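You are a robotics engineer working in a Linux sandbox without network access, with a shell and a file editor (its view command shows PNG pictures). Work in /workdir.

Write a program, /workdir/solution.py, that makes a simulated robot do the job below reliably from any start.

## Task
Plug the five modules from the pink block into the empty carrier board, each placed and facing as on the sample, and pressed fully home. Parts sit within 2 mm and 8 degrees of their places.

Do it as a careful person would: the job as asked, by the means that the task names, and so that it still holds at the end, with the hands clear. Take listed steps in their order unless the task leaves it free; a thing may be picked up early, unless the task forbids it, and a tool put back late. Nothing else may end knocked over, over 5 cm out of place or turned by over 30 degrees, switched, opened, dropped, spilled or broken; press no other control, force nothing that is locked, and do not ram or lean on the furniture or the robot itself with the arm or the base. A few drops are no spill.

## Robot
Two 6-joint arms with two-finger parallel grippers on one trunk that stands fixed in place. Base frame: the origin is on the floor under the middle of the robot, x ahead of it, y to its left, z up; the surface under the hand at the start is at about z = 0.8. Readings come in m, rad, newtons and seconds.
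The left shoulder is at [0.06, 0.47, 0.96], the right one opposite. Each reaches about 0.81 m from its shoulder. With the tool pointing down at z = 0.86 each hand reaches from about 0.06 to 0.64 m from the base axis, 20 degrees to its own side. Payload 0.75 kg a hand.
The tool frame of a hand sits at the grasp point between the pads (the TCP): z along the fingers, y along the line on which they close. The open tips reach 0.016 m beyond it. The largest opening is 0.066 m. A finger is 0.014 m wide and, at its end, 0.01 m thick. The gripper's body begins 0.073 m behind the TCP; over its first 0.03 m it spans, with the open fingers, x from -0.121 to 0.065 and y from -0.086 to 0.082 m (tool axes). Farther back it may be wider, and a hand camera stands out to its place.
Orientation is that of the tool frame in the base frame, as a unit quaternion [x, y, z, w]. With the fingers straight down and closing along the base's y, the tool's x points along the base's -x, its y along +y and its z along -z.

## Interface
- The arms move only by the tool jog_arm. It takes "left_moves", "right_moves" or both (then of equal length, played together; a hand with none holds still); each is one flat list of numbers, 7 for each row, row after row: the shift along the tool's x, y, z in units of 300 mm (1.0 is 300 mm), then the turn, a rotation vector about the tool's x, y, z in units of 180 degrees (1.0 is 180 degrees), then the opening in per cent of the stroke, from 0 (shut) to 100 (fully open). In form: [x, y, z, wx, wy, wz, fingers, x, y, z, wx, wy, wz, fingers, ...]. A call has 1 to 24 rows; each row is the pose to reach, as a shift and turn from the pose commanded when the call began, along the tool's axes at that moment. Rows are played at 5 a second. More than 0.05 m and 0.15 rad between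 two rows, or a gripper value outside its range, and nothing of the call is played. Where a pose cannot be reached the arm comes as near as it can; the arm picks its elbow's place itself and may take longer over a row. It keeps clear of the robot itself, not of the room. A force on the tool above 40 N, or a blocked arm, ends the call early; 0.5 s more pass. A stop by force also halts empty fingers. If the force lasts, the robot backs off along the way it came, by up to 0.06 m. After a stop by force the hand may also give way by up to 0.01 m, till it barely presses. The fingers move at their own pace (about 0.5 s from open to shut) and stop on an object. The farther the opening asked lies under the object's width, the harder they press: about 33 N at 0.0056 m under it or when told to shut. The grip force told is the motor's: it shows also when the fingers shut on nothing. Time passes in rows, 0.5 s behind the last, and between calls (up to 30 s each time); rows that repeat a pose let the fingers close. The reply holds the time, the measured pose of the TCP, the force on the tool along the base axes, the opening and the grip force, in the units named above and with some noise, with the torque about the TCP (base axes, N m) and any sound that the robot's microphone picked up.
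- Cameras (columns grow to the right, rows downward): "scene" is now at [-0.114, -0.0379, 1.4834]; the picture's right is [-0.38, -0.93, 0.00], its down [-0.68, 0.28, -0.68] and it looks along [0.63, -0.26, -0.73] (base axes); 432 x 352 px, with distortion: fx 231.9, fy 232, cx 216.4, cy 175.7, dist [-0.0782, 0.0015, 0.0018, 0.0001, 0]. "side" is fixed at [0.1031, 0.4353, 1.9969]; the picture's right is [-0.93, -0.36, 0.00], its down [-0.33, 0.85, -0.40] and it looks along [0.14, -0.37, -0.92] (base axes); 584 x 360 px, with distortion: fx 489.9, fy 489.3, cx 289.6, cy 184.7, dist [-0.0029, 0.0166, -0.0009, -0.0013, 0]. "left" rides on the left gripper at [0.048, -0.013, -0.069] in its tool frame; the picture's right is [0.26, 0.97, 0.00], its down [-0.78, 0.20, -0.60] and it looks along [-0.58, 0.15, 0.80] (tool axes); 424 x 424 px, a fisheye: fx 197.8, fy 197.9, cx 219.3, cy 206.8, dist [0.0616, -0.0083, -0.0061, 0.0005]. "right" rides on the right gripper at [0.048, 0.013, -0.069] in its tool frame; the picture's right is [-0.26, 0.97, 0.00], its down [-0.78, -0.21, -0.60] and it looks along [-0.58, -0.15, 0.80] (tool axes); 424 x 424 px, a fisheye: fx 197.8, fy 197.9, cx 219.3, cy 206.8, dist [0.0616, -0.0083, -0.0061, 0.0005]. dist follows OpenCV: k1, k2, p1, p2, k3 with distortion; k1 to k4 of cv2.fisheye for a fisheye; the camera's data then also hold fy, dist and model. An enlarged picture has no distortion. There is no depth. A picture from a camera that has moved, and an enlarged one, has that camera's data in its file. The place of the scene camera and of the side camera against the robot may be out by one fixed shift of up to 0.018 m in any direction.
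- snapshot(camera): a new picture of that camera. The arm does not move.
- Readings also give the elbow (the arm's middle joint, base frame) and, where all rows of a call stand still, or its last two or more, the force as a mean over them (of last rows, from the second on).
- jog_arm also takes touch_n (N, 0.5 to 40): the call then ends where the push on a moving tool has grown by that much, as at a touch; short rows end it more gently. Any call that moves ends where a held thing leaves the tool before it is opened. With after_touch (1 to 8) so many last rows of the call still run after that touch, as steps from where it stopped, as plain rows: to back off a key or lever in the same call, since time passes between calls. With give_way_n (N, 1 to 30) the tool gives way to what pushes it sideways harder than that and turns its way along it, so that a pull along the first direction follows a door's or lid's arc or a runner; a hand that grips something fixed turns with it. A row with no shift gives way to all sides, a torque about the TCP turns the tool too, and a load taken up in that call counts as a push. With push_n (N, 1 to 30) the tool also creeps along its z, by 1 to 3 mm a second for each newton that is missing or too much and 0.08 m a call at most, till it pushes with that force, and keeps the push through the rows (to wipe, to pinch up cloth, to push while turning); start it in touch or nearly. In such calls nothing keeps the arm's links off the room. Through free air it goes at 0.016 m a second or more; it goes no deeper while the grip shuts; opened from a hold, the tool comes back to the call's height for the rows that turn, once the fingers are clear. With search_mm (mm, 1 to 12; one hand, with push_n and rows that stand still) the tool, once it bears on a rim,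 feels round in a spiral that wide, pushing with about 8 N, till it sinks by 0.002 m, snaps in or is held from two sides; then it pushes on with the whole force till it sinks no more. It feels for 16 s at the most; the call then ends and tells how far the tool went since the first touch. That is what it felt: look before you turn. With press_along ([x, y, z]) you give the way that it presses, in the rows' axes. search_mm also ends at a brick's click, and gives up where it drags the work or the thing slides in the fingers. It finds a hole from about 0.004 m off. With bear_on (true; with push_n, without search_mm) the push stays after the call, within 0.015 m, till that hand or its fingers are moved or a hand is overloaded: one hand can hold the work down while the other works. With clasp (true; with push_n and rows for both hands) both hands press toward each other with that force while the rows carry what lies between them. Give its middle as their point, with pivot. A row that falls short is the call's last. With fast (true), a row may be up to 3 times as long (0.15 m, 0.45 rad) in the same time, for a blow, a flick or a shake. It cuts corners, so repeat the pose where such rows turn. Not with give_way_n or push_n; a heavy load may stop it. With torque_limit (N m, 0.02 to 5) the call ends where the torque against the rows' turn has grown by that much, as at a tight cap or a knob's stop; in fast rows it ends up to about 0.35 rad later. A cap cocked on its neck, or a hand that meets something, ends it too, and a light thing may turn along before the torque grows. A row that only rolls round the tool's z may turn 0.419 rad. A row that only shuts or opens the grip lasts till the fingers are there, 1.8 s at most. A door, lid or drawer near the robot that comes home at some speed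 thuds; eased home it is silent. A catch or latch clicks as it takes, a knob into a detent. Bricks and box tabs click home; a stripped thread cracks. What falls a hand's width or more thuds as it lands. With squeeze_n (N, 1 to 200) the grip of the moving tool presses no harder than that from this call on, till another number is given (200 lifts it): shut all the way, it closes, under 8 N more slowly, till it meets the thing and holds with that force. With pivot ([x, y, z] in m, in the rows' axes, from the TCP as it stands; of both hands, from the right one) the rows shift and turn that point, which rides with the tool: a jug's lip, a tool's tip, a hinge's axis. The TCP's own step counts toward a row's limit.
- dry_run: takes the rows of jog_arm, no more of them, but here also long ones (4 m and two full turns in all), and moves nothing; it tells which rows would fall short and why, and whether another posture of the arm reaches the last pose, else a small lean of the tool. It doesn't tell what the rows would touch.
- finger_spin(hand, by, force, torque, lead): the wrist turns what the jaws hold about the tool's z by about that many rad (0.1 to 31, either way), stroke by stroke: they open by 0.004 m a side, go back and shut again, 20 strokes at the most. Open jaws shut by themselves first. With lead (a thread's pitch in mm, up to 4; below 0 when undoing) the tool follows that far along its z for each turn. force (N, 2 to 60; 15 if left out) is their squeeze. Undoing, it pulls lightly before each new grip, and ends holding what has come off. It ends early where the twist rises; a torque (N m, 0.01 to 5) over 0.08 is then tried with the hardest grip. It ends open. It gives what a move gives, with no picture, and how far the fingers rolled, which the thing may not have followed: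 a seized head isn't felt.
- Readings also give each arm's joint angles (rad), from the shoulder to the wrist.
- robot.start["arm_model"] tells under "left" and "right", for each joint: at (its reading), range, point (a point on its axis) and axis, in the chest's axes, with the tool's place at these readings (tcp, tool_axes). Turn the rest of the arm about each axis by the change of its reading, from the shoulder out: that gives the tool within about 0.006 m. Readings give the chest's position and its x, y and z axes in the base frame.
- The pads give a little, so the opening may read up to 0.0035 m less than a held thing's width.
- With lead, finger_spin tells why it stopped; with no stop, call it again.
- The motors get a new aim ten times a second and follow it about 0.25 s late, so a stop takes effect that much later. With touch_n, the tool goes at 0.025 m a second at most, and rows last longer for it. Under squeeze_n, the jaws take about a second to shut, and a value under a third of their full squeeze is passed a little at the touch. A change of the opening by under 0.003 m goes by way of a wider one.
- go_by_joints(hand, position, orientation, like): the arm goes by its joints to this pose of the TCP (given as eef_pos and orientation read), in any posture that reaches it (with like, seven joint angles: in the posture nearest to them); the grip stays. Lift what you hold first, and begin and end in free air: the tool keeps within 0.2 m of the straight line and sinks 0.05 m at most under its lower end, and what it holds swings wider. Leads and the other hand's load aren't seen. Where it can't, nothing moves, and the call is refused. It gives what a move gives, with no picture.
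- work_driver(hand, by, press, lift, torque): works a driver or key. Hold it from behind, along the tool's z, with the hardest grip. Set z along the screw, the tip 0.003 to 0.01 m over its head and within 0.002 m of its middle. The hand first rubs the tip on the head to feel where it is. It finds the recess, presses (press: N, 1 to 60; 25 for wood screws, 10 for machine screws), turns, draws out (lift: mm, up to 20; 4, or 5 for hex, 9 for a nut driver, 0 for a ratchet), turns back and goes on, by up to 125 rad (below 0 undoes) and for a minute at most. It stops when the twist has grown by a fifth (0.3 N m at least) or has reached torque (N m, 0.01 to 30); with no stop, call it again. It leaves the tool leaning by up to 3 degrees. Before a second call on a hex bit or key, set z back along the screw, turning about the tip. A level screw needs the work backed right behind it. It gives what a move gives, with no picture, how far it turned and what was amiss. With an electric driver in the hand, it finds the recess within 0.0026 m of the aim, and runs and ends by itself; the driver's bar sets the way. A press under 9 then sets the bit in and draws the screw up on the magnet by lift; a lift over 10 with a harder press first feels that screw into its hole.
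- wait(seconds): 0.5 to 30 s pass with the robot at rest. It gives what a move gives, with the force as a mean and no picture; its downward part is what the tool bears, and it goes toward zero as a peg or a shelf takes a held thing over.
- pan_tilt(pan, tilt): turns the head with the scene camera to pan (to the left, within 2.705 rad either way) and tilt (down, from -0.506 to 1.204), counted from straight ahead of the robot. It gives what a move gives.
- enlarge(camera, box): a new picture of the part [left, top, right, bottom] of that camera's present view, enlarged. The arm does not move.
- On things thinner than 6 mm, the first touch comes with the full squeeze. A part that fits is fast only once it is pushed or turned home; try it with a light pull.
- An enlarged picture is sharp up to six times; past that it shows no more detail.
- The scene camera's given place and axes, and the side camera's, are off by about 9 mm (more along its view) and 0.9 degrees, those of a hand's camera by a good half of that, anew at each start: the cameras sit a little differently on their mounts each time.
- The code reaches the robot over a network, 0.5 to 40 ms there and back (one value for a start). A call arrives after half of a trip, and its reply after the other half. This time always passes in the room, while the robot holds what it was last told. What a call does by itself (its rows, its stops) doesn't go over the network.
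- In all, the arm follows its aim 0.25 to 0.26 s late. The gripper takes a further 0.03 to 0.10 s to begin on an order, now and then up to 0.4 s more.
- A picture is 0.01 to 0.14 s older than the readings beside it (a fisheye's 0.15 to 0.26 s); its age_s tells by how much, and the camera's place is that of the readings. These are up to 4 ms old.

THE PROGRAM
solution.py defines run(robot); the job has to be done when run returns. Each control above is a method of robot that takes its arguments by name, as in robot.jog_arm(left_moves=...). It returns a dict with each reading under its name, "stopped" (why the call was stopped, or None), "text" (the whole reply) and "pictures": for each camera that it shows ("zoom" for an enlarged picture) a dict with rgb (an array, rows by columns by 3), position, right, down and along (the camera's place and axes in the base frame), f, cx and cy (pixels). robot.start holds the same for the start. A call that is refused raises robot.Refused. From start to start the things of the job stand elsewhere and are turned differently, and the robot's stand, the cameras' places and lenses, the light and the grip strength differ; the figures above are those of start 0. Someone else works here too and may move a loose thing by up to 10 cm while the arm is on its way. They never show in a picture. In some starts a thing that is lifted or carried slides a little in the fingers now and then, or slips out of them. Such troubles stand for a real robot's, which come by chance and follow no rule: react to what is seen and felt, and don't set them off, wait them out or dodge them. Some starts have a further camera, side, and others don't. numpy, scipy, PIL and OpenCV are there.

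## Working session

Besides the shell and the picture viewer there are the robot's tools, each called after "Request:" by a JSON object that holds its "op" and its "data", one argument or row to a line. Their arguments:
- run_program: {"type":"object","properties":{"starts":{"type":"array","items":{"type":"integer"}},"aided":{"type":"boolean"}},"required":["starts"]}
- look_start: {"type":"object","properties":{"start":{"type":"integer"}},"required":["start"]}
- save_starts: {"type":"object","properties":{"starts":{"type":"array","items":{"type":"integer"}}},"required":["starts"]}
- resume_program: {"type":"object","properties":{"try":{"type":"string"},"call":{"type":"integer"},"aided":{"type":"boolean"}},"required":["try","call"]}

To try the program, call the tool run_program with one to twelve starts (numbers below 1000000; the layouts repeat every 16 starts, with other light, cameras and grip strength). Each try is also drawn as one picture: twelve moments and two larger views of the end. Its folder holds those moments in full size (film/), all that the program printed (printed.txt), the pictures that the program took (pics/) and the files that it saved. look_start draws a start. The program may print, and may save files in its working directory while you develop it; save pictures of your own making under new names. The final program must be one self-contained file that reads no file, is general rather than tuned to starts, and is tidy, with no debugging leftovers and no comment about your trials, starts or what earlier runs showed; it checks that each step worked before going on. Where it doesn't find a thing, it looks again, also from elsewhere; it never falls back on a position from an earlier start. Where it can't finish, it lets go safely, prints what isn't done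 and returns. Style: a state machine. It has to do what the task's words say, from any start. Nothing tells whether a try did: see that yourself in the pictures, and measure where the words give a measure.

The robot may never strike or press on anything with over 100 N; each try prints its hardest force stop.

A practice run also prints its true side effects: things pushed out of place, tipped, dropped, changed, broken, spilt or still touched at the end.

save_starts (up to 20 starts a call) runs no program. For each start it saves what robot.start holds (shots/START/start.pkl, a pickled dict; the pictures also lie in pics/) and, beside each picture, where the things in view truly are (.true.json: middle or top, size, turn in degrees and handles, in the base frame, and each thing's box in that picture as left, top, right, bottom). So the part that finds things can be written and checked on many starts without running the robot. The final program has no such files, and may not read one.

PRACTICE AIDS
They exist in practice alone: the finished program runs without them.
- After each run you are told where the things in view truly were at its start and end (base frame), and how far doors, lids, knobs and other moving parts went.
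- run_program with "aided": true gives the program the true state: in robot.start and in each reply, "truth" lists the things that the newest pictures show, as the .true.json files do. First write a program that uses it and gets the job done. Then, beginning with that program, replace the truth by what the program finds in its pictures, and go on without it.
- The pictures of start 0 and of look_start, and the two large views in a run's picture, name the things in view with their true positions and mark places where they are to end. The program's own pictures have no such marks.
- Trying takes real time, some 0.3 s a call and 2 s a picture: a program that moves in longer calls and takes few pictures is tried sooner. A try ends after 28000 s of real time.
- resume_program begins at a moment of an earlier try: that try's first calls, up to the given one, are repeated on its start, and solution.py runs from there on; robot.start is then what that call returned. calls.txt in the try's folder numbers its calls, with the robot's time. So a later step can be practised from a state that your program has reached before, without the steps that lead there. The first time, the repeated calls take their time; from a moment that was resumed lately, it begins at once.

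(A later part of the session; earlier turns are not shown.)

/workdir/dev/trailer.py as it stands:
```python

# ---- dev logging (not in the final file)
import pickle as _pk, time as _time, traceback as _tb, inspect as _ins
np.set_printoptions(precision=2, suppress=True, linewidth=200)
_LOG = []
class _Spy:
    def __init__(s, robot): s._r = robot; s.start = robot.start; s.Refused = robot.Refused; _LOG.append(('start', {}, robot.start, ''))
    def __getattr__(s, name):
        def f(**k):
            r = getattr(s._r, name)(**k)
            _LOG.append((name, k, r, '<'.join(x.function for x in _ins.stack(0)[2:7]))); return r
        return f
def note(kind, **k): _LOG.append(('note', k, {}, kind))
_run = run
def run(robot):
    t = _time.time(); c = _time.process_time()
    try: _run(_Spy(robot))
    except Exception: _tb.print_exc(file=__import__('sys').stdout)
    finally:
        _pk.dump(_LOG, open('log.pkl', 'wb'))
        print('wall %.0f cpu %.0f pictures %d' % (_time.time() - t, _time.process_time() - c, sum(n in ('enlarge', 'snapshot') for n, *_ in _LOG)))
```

```bash
cd /workdir && md5sum solution.py && wc solution.py && ls runs | tail -12 && ls runs/020_start105/pics | tail -8
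```

```text
c56d0183c661a0da988b800daf621a92  solution.py
 1637 10305 82360 solution.py
019_start0
019_start12
019_start3
019_start7
020_start100
020_start101
020_start102
020_start103
020_start104
020_start105
020_start106
020_start107
440_zoom.json
440_zoom.png
453_zoom.json
453_zoom.png
479_zoom.json
479_zoom.png
482_zoom.json
482_zoom.png
```

View /workdir/runs/020_start105/pics/482_zoom.png

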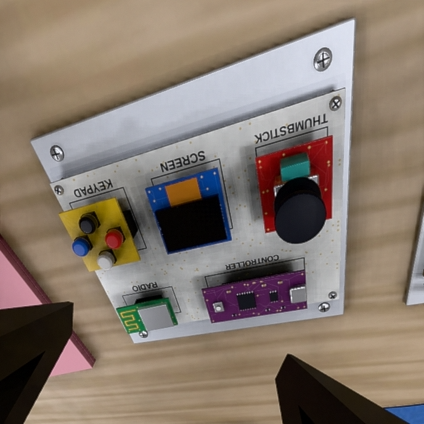

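Request:
{"op": "run_program", "data": {
  "starts": [108,109,110,111,112,113,114,115]
}}

```text
start 108: the program ran to its end; ended at 263 s after 199 calls; force stops 0; side effects: none; picture: runs/021_start108/film.png
truly, at the start (base frame, m): purple controller module middle [0.332, -0.084, 0.808], turned 174.0 degrees; green radio module middle [0.249, 0.125, 0.808], turned 68.0 degrees; red thumbstick module middle [0.353, 0.094, 0.819], turned -159.0 degrees; blue screen module middle [0.238, 0.032, 0.807], turned 1.0 degrees; yellow keypad module middle [0.439, 0.156, 0.81], turned 34.0 degrees; white trackball middle [0.449, -0.109, 0.818], turned -88.0 degrees; black parts tray middle [0.449, -0.109, 0.808], turned -88.0 degrees; pink antistatic block middle [0.328, 0.034, 0.804], turned -90.0 degrees; small green lead board middle [0.58, -0.05, 0.804], turned -90.0 degrees; flux brush middle [0.5, 0.1, 0.808], turned -90.0 degrees; sponge middle [0.6, 0.12, 0.816]; solder reel middle [0.647, -0.18, 0.813], turned -90.0 degrees; soldering iron middle [0.73, -0.05, 0.828], turned -90.0 degrees; iron rest middle [0.73, -0.068, 0.82], turned -90.0 degrees
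truly, at the end (base frame, m): purple controller module middle [0.353, 0.212, 0.82], turned -90.0 degrees; green radio module middle [0.353, 0.15, 0.82], turned -90.0 degrees; red thumbstick module middle [0.305, 0.235, 0.832], turned -90.0 degrees; blue screen module middle [0.305, 0.19, 0.82], turned -90.0 degrees; yellow keypad module middle [0.305, 0.145, 0.823], turned -90.0 degrees; direction pad middle [0.537, -0.437, 0.827], turned to 0.0 degrees (shut 0.0, open 5.0); gamepad front shell middle [0.536, -0.456, 0.814], turned -90.0 degrees; left rear paddle middle [0.525, -0.573, 0.83], slid to -0.0 (shut 0.0, open 0.001); gamepad back shell middle [0.525, -0.613, 0.821], turned -90.0 degrees; bench cloth middle [0.573, 0.338, 0.801]; thumbstick cap middle [0.614, -0.42, 0.811], turned -90.0 degrees; green circuit board middle [0.623, -0.51, 0.803], turned -90.0 degrees; grid mat middle [0.627, -0.5, 0.801], turned -90.0 degrees; right shoulder bumper middle [0.603, -0.587, 0.809], turned -90.0 degrees; left shoulder bumper middle [0.619, -0.583, 0.811], turned -90.0 degrees; round silicone pad middle [0.597, -0.631, 0.805], turned -90.0 degrees
truly, parts that move: direction pad turns from 0 (shut) to 5 (open) degrees: 0 at the start, 0 to 0 on the way, 0 at the end; right rear paddle slides from 0 (shut) to 1 (open) mm: -0 at the start, -0 to -0 on the way, -0 at the end; left rear paddle slides from 0 (shut) to 1 (open) mm: -0 at the start, -0 to -0 on the way, -0 at the end
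All five modules are plugged in as on the sample.

start 109: the program ran to its end; ended at 326 s after 253 calls; force stops 0; side effects: none; picture: runs/021_start109/film.png
truly, at the start (base frame, m): purple controller module middle [0.543, 0.229, 0.808], turned 68.0 degrees; green radio module middle [0.327, 0.03, 0.808], turned 109.0 degrees; red thumbstick module middle [0.559, -0.019, 0.819], turned -178.0 degrees; blue screen module middle [0.446, 0.048, 0.807], turned -159.0 degrees; yellow keypad module middle [0.481, -0.118, 0.81], turned -163.0 degrees; pink antistatic block middle [0.444, -0.016, 0.804], turned -91.0 degrees; white trackball middle [0.554, -0.123, 0.818], turned -105.0 degrees; black parts tray middle [0.554, -0.123, 0.808], turned -105.0 degrees; flux brush middle [0.6, 0.05, 0.808], turned -90.0 degrees
truly, at the end (base frame, m): purple controller module middle [0.453, 0.162, 0.82], turned -90.0 degrees; green radio module middle [0.453, 0.1, 0.82], turned -90.0 degrees; red thumbstick module middle [0.405, 0.185, 0.832], turned -89.0 degrees; blue screen module middle [0.405, 0.14, 0.82], turned -90.0 degrees; yellow keypad module middle [0.405, 0.095, 0.823], turned -90.0 degrees; direction pad middle [0.637, -0.487, 0.827], turned to 0.0 degrees (shut 0.0, open 5.0); gamepad front shell middle [0.636, -0.506, 0.814], turned -90.0 degrees; gamepad back shell middle [0.625, -0.663, 0.821], turned -90.0 degrees
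truly, parts that move: direction pad turns from 0 (shut) to 5 (open) degrees: 0 at the start, 0 to 0 on the way, 0 at the end
approach (radio): the module is not where it was
All five modules are plugged in as on the sample.

start 110: the program ran to its end; ended at 402 s after 279 calls; force stops 0; side effects: none; picture: runs/021_start110/film.png
truly, at the start (base frame, m): purple controller module middle [0.424, -0.168, 0.808], turned -153.0 degrees; green radio module middle [0.336, 0.022, 0.808], turned -68.0 degrees; red thumbstick module middle [0.435, -0.007, 0.819], turned -167.0 degrees; blue screen module middle [0.547, -0.045, 0.807], turned 4.0 degrees; yellow keypad module middle [0.55, 0.059, 0.81], turned -81.0 degrees; pink antistatic block middle [0.428, -0.066, 0.804], turned -90.0 degrees; white trackball middle [0.544, -0.171, 0.818], turned -93.0 degrees; black parts tray middle [0.544, -0.171, 0.808], turned -93.0 degrees; flux brush middle [0.6, 0.0, 0.808], turned -90.0 degrees; bench cloth middle [0.673, 0.238, 0.801]; small green lead board middle [0.68, -0.15, 0.804], turned -90.0 degrees
truly, at the end (base frame, m): purple controller module middle [0.453, 0.112, 0.82], turned -90.0 degrees; green radio module middle [0.453, 0.05, 0.82], turned -90.0 degrees; red thumbstick module middle [0.405, 0.135, 0.832], turned -90.0 degrees; blue screen module middle [0.405, 0.09, 0.82], turned -90.0 degrees; yellow keypad module middle [0.405, 0.045, 0.823], turned -90.0 degrees; direction pad middle [0.637, -0.537, 0.827], turned to 0.0 degrees (shut 0.0, open 5.0); gamepad front shell middle [0.636, -0.556, 0.814], turned -90.0 degrees; white trackball middle [0.544, -0.171, 0.818], turned -93.0 degrees; black parts tray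 middle [0.544, -0.171, 0.808], turned -93.0 degrees
truly, parts that move: direction pad turns from 0 (shut) to 5 (open) degrees: 0 at the start, 0 to 0 on the way, 0 at the end
approach (radio): the module is not where it was
All five modules are plugged in as on the sample.

start 111: the program ran to its end; ended at 411 s after 297 calls; force stops 0; side effects: none; picture: runs/021_start111/film.png
truly, at the start (base frame, m): purple controller module middle [0.293, -0.149, 0.808], turned 56.0 degrees; green radio module middle [0.302, 0.086, 0.808], turned -94.0 degrees; red thumbstick module middle [0.272, -0.062, 0.819], turned -69.0 degrees; blue screen module middle [0.353, -0.085, 0.807], turned -21.0 degrees; yellow keypad module middle [0.378, 0.054, 0.809], turned 169.0 degrees; white trackball middle [0.402, -0.153, 0.818], turned -103.0 degrees; black parts tray middle [0.402, -0.153, 0.808], turned -103.0 degrees; pink antistatic block middle [0.381, -0.011, 0.804], turned -88.0 degrees; flux brush middle [0.55, 0.05, 0.808], turned -90.0 degrees; small green lead board middle [0.63, -0.1, 0.804], turned -90.0 degrees; sponge middle [0.65, 0.07, 0.816]; bench cloth middle [0.623, 0.288, 0.801]; solder reel middle [0.697, -0.23, 0.813], turned -90.0 degrees
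truly, at the end (base frame, m): purple controller module middle [0.403, 0.162, 0.82], turned -90.0 degrees; green radio module middle [0.403, 0.1, 0.82], turned -90.0 degrees; red thumbstick module middle [0.355, 0.185, 0.832], turned -90.0 degrees; blue screen module middle [0.355, 0.14, 0.82], turned -90.0 degrees; yellow keypad module middle [0.355, 0.095, 0.823], turned -90.0 degrees; direction pad middle [0.587, -0.487, 0.827], turned to 0.0 degrees (shut 0.0, open 5.0); gamepad front shell middle [0.586, -0.506, 0.814], turned -90.0 degrees; white trackball middle [0.402, -0.153, 0.818], turned -103.0 degrees; black parts tray middle [0.402, -0.153, 0.808], turned -103.0 degrees; gamepad back shell middle [0.575, -0.663, 0.821], turned -90.0 degrees; thumbstick cap middle [0.664, -0.47, 0.811], turned -90.0 degrees; bench cloth middle [0.623, 0.288, 0.801]; green circuit board middle [0.673, -0.56, 0.803], turned -90.0 degrees; grid mat middle [0.677, -0.55, 0.801], turned -90.0 degrees; white ball holder middle [0.717, -0.497, 0.819], turned -90.0 degrees
truly, parts that move: right rear paddle slides from 0 (shut) to 1 (open) mm: -0 at the start, -0 to -0 on the way, -0 at the end; direction pad turns from 0 (shut) to 5 (open) degrees: 0 at the start, 0 to 0 on the way, 0 at the end
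approach (controller): the module is not where it was
All five modules are plugged in as on the sample.

start 112: the program ran to its end; ended at 419 s after 292 calls; force stops 0; side effects: none; picture: runs/021_start112/film.png
truly, at the start (base frame, m): purple controller module middle [0.34, -0.213, 0.808], turned -92.0 degrees; green radio module middle [0.286, -0.076, 0.808], turned 161.0 degrees; red thumbstick module middle [0.411, -0.169, 0.819], turned 124.0 degrees; blue screen module middle [0.292, -0.011, 0.807], turned -132.0 degrees; yellow keypad module middle [0.487, -0.026, 0.81], turned -149.0 degrees; white trackball middle [0.413, -0.242, 0.818], turned -110.0 degrees; black parts tray middle [0.413, -0.242, 0.808], turned -110.0 degrees; pink antistatic block middle [0.378, -0.066, 0.804], turned -90.0 degrees; flux brush middle [0.55, 0.0, 0.808], turned -90.0 degrees; sponge middle [0.65, 0.02, 0.816]; small green lead board middle [0.63, -0.15, 0.804], turned -90.0 degrees; bench cloth middle [0.623, 0.238, 0.801]; solder reel middle [0.697, -0.28, 0.813], turned -90.0 degrees; direction pad middle [0.587, -0.537, 0.827], turned to 0.0 degrees (shut 0.0, open 5.0); gamepad front shell middle [0.586, -0.556, 0.814], turned -90.0 degrees; thumbstick cap middle [0.664, -0.52, 0.811], turned -90.0 degrees
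truly, at the end (base frame, m): purple controller module middle [0.403, 0.112, 0.82], turned -90.0 degrees; green radio module middle [0.403, 0.051, 0.82], turned -90.0 degrees; red thumbstick module middle [0.355, 0.135, 0.832], turned -90.0 degrees; blue screen module middle [0.355, 0.09, 0.82], turned -90.0 degrees; yellow keypad module middle [0.355, 0.045, 0.823], turned -90.0 degrees; white trackball middle [0.413, -0.242, 0.818], turned -110.0 degrees; black parts tray middle [0.413, -0.242, 0.808], turned -110.0 degrees; direction pad middle [0.587, -0.537, 0.827], turned to 0.0 degrees (shut 0.0, open 5.0); gamepad front shell middle [0.586, -0.556, 0.814], turned -90.0 degrees; thumbstick cap middle [0.664, -0.52, 0.811], turned -90.0 degrees; gamepad back shell middle [0.575, -0.713, 0.821], turned -90.0 degrees; bench cloth middle [0.623, 0.238, 0.801]; right rear paddle middle [0.575, -0.753, 0.83], slid to -0.0 (shut 0.0, open 0.001); green circuit board middle [0.673, -0.61, 0.803], turned -90.0 degrees
truly, parts that move: direction pad turns from 0 (shut) to 5 (open) degrees: 0 at the start, 0 to 0 on the way, 0 at the end; right rear paddle slides from 0 (shut) to 1 (open) mm: -0 at the start, -0 to -0 on the way, -0 at the end
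approach (thumbstick): the module is not where it was
All five modules are plugged in as on the sample.

start 113: the program ran to its end; ended at 307 s after 250 calls; force stops 0; side effects: none; picture: runs/021_start113/film.png
truly, at the start (base frame, m): purple controller module middle [0.457, 0.095, 0.808], turned -111.0 degrees; green radio module middle [0.233, -0.005, 0.808], turned -76.0 degrees; red thumbstick module middle [0.243, -0.087, 0.819], turned 114.0 degrees; blue screen module middle [0.243, 0.091, 0.807], turned -107.0 degrees; yellow keypad module middle [0.355, 0.107, 0.809], turned 131.0 degrees; white trackball middle [0.35, -0.136, 0.818], turned -68.0 degrees; pink antistatic block middle [0.328, 0.034, 0.804], turned -90.0 degrees; black parts tray middle [0.35, -0.136, 0.808], turned -68.0 degrees; bench cloth middle [0.573, 0.338, 0.801]; flux brush middle [0.5, 0.1, 0.808], turned -90.0 degrees; sponge middle [0.6, 0.12, 0.816]; small green lead board middle [0.58, -0.05, 0.804], turned -90.0 degrees
truly, at the end (base frame, m): purple controller module middle [0.353, 0.212, 0.82], turned -90.0 degrees; green radio module middle [0.353, 0.15, 0.82], turned -89.0 degrees; red thumbstick module middle [0.305, 0.235, 0.832], turned -90.0 degrees; blue screen module middle [0.305, 0.19, 0.82], turned -90.0 degrees; yellow keypad module middle [0.305, 0.145, 0.823], turned -90.0 degrees; direction pad middle [0.536, -0.437, 0.827], turned to 0.0 degrees (shut 0.0, open 5.0); gamepad front shell middle [0.536, -0.456, 0.814], turned -90.0 degrees; left rear paddle middle [0.525, -0.573, 0.83], slid to -0.0 (shut 0.0, open 0.001); gamepad back shell middle [0.525, -0.613, 0.821], turned -90.0 degrees; right rear paddle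 middle [0.525, -0.654, 0.83], slid to -0.0 (shut 0.0, open 0.001); bench cloth middle [0.573, 0.338, 0.801]; thumbstick cap middle [0.614, -0.42, 0.811], turned -90.0 degrees; white trackball middle [0.35, -0.136, 0.818], turned -68.0 degrees; clear sensor lens middle [0.622, -0.444, 0.806], turned -90.0 degrees; green circuit board middle [0.622, -0.51, 0.803], turned -90.0 degrees; black parts tray middle [0.35, -0.136, 0.808], turned -68.0 degrees
truly, parts that move: direction pad turns from 0 (shut) to 5 (open) degrees: 0 at the start, 0 to 0 on the way, 0 at the end; right rear paddle slides from 0 (shut) to 1 (open) mm: -0 at the start, -0 to -0 on the way, -0 at the end; left rear paddle slides from 0 (shut) to 1 (open) mm: -0 at the start, -0 to -0 on the way, -0 at the end
plug_in (controller): the plug bears on the rim of the socket
All five modules are plugged in as on the sample.

start 114: the program ran to its end; ended at 412 s after 292 calls; force stops 0; side effects: none; picture: runs/021_start114/film.png
truly, at the start (base frame, m): purple controller module middle [0.502, -0.06, 0.808], turned 24.0 degrees; green radio module middle [0.284, 0.072, 0.808], turned -50.0 degrees; red thumbstick module middle [0.37, -0.151, 0.819], turned -140.0 degrees; blue screen module middle [0.431, 0.093, 0.811], turned -154.0 degrees; yellow keypad module middle [0.307, -0.144, 0.81], turned -42.0 degrees; pink antistatic block middle [0.378, -0.016, 0.804], turned -90.0 degrees; white trackball middle [0.505, -0.125, 0.818], turned -89.0 degrees; black parts tray middle [0.505, -0.125, 0.808], turned -89.0 degrees; flux brush middle [0.55, 0.05, 0.808], turned -90.0 degrees
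truly, at the end (base frame, m): purple controller module middle [0.403, 0.162, 0.82], turned -90.0 degrees; green radio module middle [0.403, 0.1, 0.82], turned -89.0 degrees; red thumbstick module middle [0.355, 0.185, 0.832], turned -90.0 degrees; blue screen module middle [0.355, 0.14, 0.82], turned -90.0 degrees; yellow keypad module middle [0.355, 0.095, 0.823], turned -90.0 degrees; direction pad middle [0.587, -0.487, 0.827], turned to 0.0 degrees (shut 0.0, open 5.0); gamepad front shell middle [0.586, -0.506, 0.814], turned -90.0 degrees; gamepad back shell middle [0.575, -0.663, 0.821], turned -90.0 degrees; bench cloth middle [0.623, 0.288, 0.801]; right rear paddle middle [0.575, -0.703, 0.83], slid to -0.0 (shut 0.0, open 0.001); thumbstick cap middle [0.664, -0.47, 0.811], turned -90.0 degrees; green circuit board middle [0.673, -0.56, 0.803], turned -90.0 degrees; grid mat middle [0.677, -0.55, 0.801], turned -90.0 degrees; white trackball middle [0.505, -0.125, 0.818], turned -89.0 degrees; right shoulder bumper middle [0.653, -0.637, 0.809], turned -90.0 degrees
truly, parts that move: direction pad turns from 0 (shut) to 5 (open) degrees: 0 at the start, 0 to 0 on the way, 0 at the end; right rear paddle slides from 0 (shut) to 1 (open) mm: -0 at the start, -0 to -0 on the way, -0 at the end
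approach (radio): the module is not where it was
All five modules are plugged in as on the sample.

start 115: the program ran to its end; ended at 303 s after 254 calls; force stops 0; side effects: none; picture: runs/021_start115/film.png
truly, at the start (base frame, m): purple controller module middle [0.495, -0.103, 0.808], turned 170.0 degrees; green radio module middle [0.501, -0.178, 0.808], turned -15.0 degrees; red thumbstick module middle [0.321, -0.274, 0.819], turned -164.0 degrees; blue screen module middle [0.45, -0.046, 0.807], turned -92.0 degrees; yellow keypad module middle [0.377, -0.342, 0.81], turned -99.0 degrees; white trackball middle [0.452, -0.319, 0.818], turned -56.0 degrees; pink antistatic block middle [0.378, -0.166, 0.804], turned -90.0 degrees; black parts tray middle [0.452, -0.319, 0.808], turned -56.0 degrees
truly, at the end (base frame, m): purple controller module middle [0.403, 0.012, 0.82], turned -90.0 degrees; green radio module middle [0.403, -0.05, 0.82], turned -90.0 degrees; red thumbstick module middle [0.355, 0.035, 0.832], turned -90.0 degrees; blue screen module middle [0.355, -0.01, 0.82], turned -90.0 degrees; yellow keypad module middle [0.355, -0.055, 0.823], turned -90.0 degrees; white trackball middle [0.452, -0.319, 0.818], turned -56.0 degrees; black parts tray middle [0.452, -0.319, 0.808], turned -56.0 degrees; pink antistatic block middle [0.378, -0.166, 0.804], turned -90.0 degrees; direction pad middle [0.586, -0.637, 0.827], turned to 0.0 degrees (shut 0.0, open 5.0); gamepad front shell middle [0.586, -0.656, 0.814], turned -90.0 degrees; small green lead board middle [0.63, -0.25, 0.804], turned -90.0 degrees; solder reel middle [0.697, -0.38, 0.813], turned -90.0 degrees; thumbstick cap middle [0.664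, -0.62, 0.811], turned -90.0 degrees
truly, parts that move: direction pad turns from 0 (shut) to 5 (open) degrees: 0 at the start, 0 to 0 on the way, 0 at the end
approach (keypad): the module is not where it was
All five modules are plugged in as on the sample.
```

View /workdir/runs/021_start113/film.png

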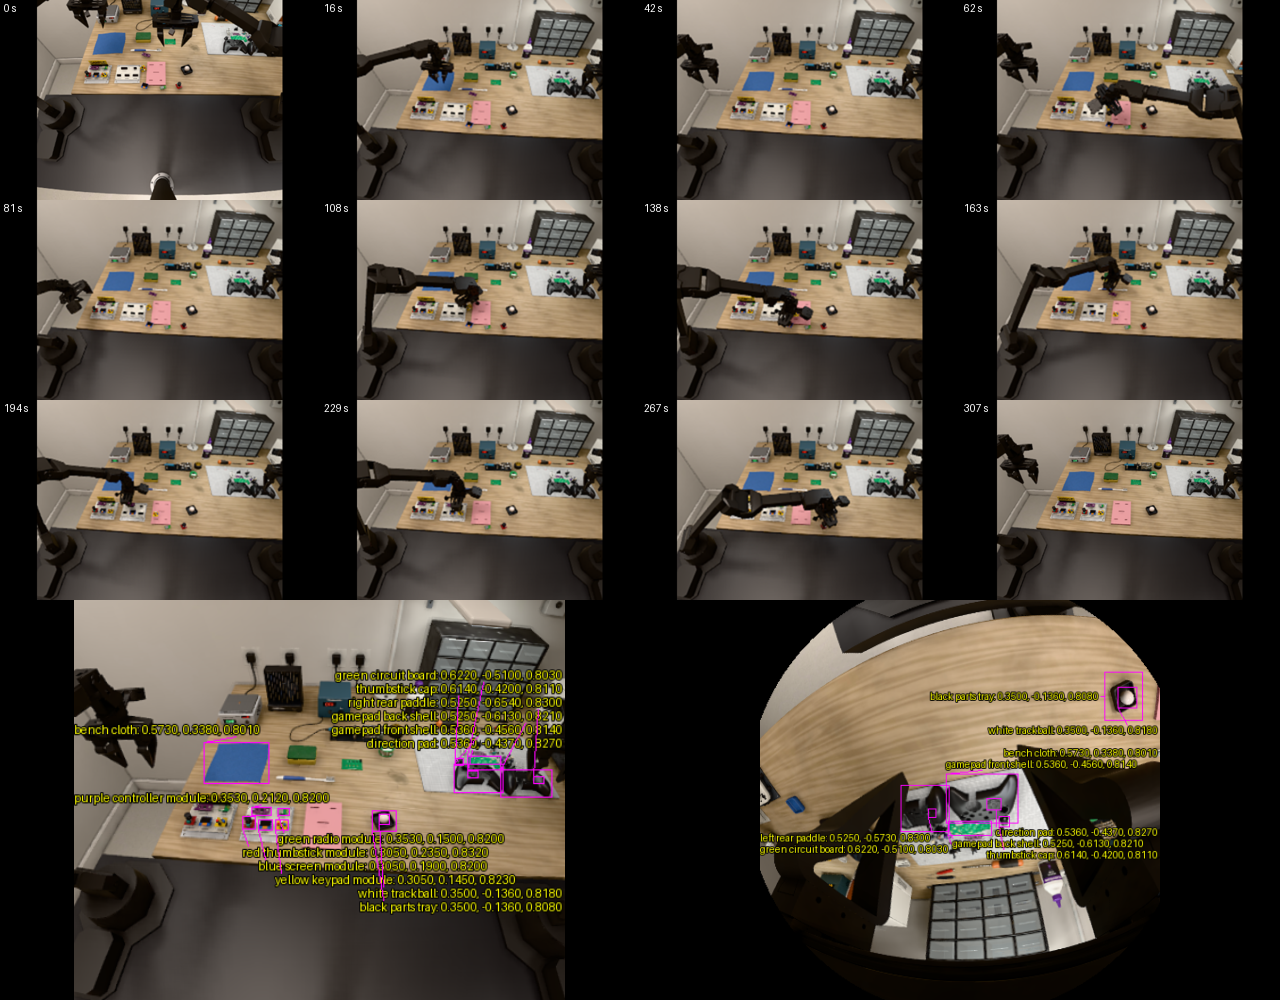

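```bash
cd /workdir && ls runs/021_start113 runs/021_start113/film && cat runs/021_start113/printed.txt && cat build.py
```

```text
runs/021_start113:
calls.txt
film
film.png
pics
printed.txt
solution.py

runs/021_start113/film:
00_0s.png
01_16s.png
02_42s.png
03_62s.png
04_81s.png
05_108s.png
06_138s.png
07_163s.png
08_194s.png
09_229s.png
10_267s.png
11_307s.png
plug_in (controller): the plug bears on the rim of the socket
All five modules are plugged in as on the sample.
import sys,glob
mode=sys.argv[1]
parts=sorted(glob.glob('/workdir/src/[0-9]*.py'))
text=''.join(open(p).read() for p in parts)
open('/workdir/dev/sol.py','w').write(text)
if mode!='final':
    text+=open('/workdir/dev/hooks.py').read()
    if mode!='dev': text+=open(f'/workdir/dev/inject_{mode}.py').read()
    text+=open('/workdir/dev/trailer.py').read()
open('/workdir/solution.py','w').write(text.rstrip()+'\n')
```

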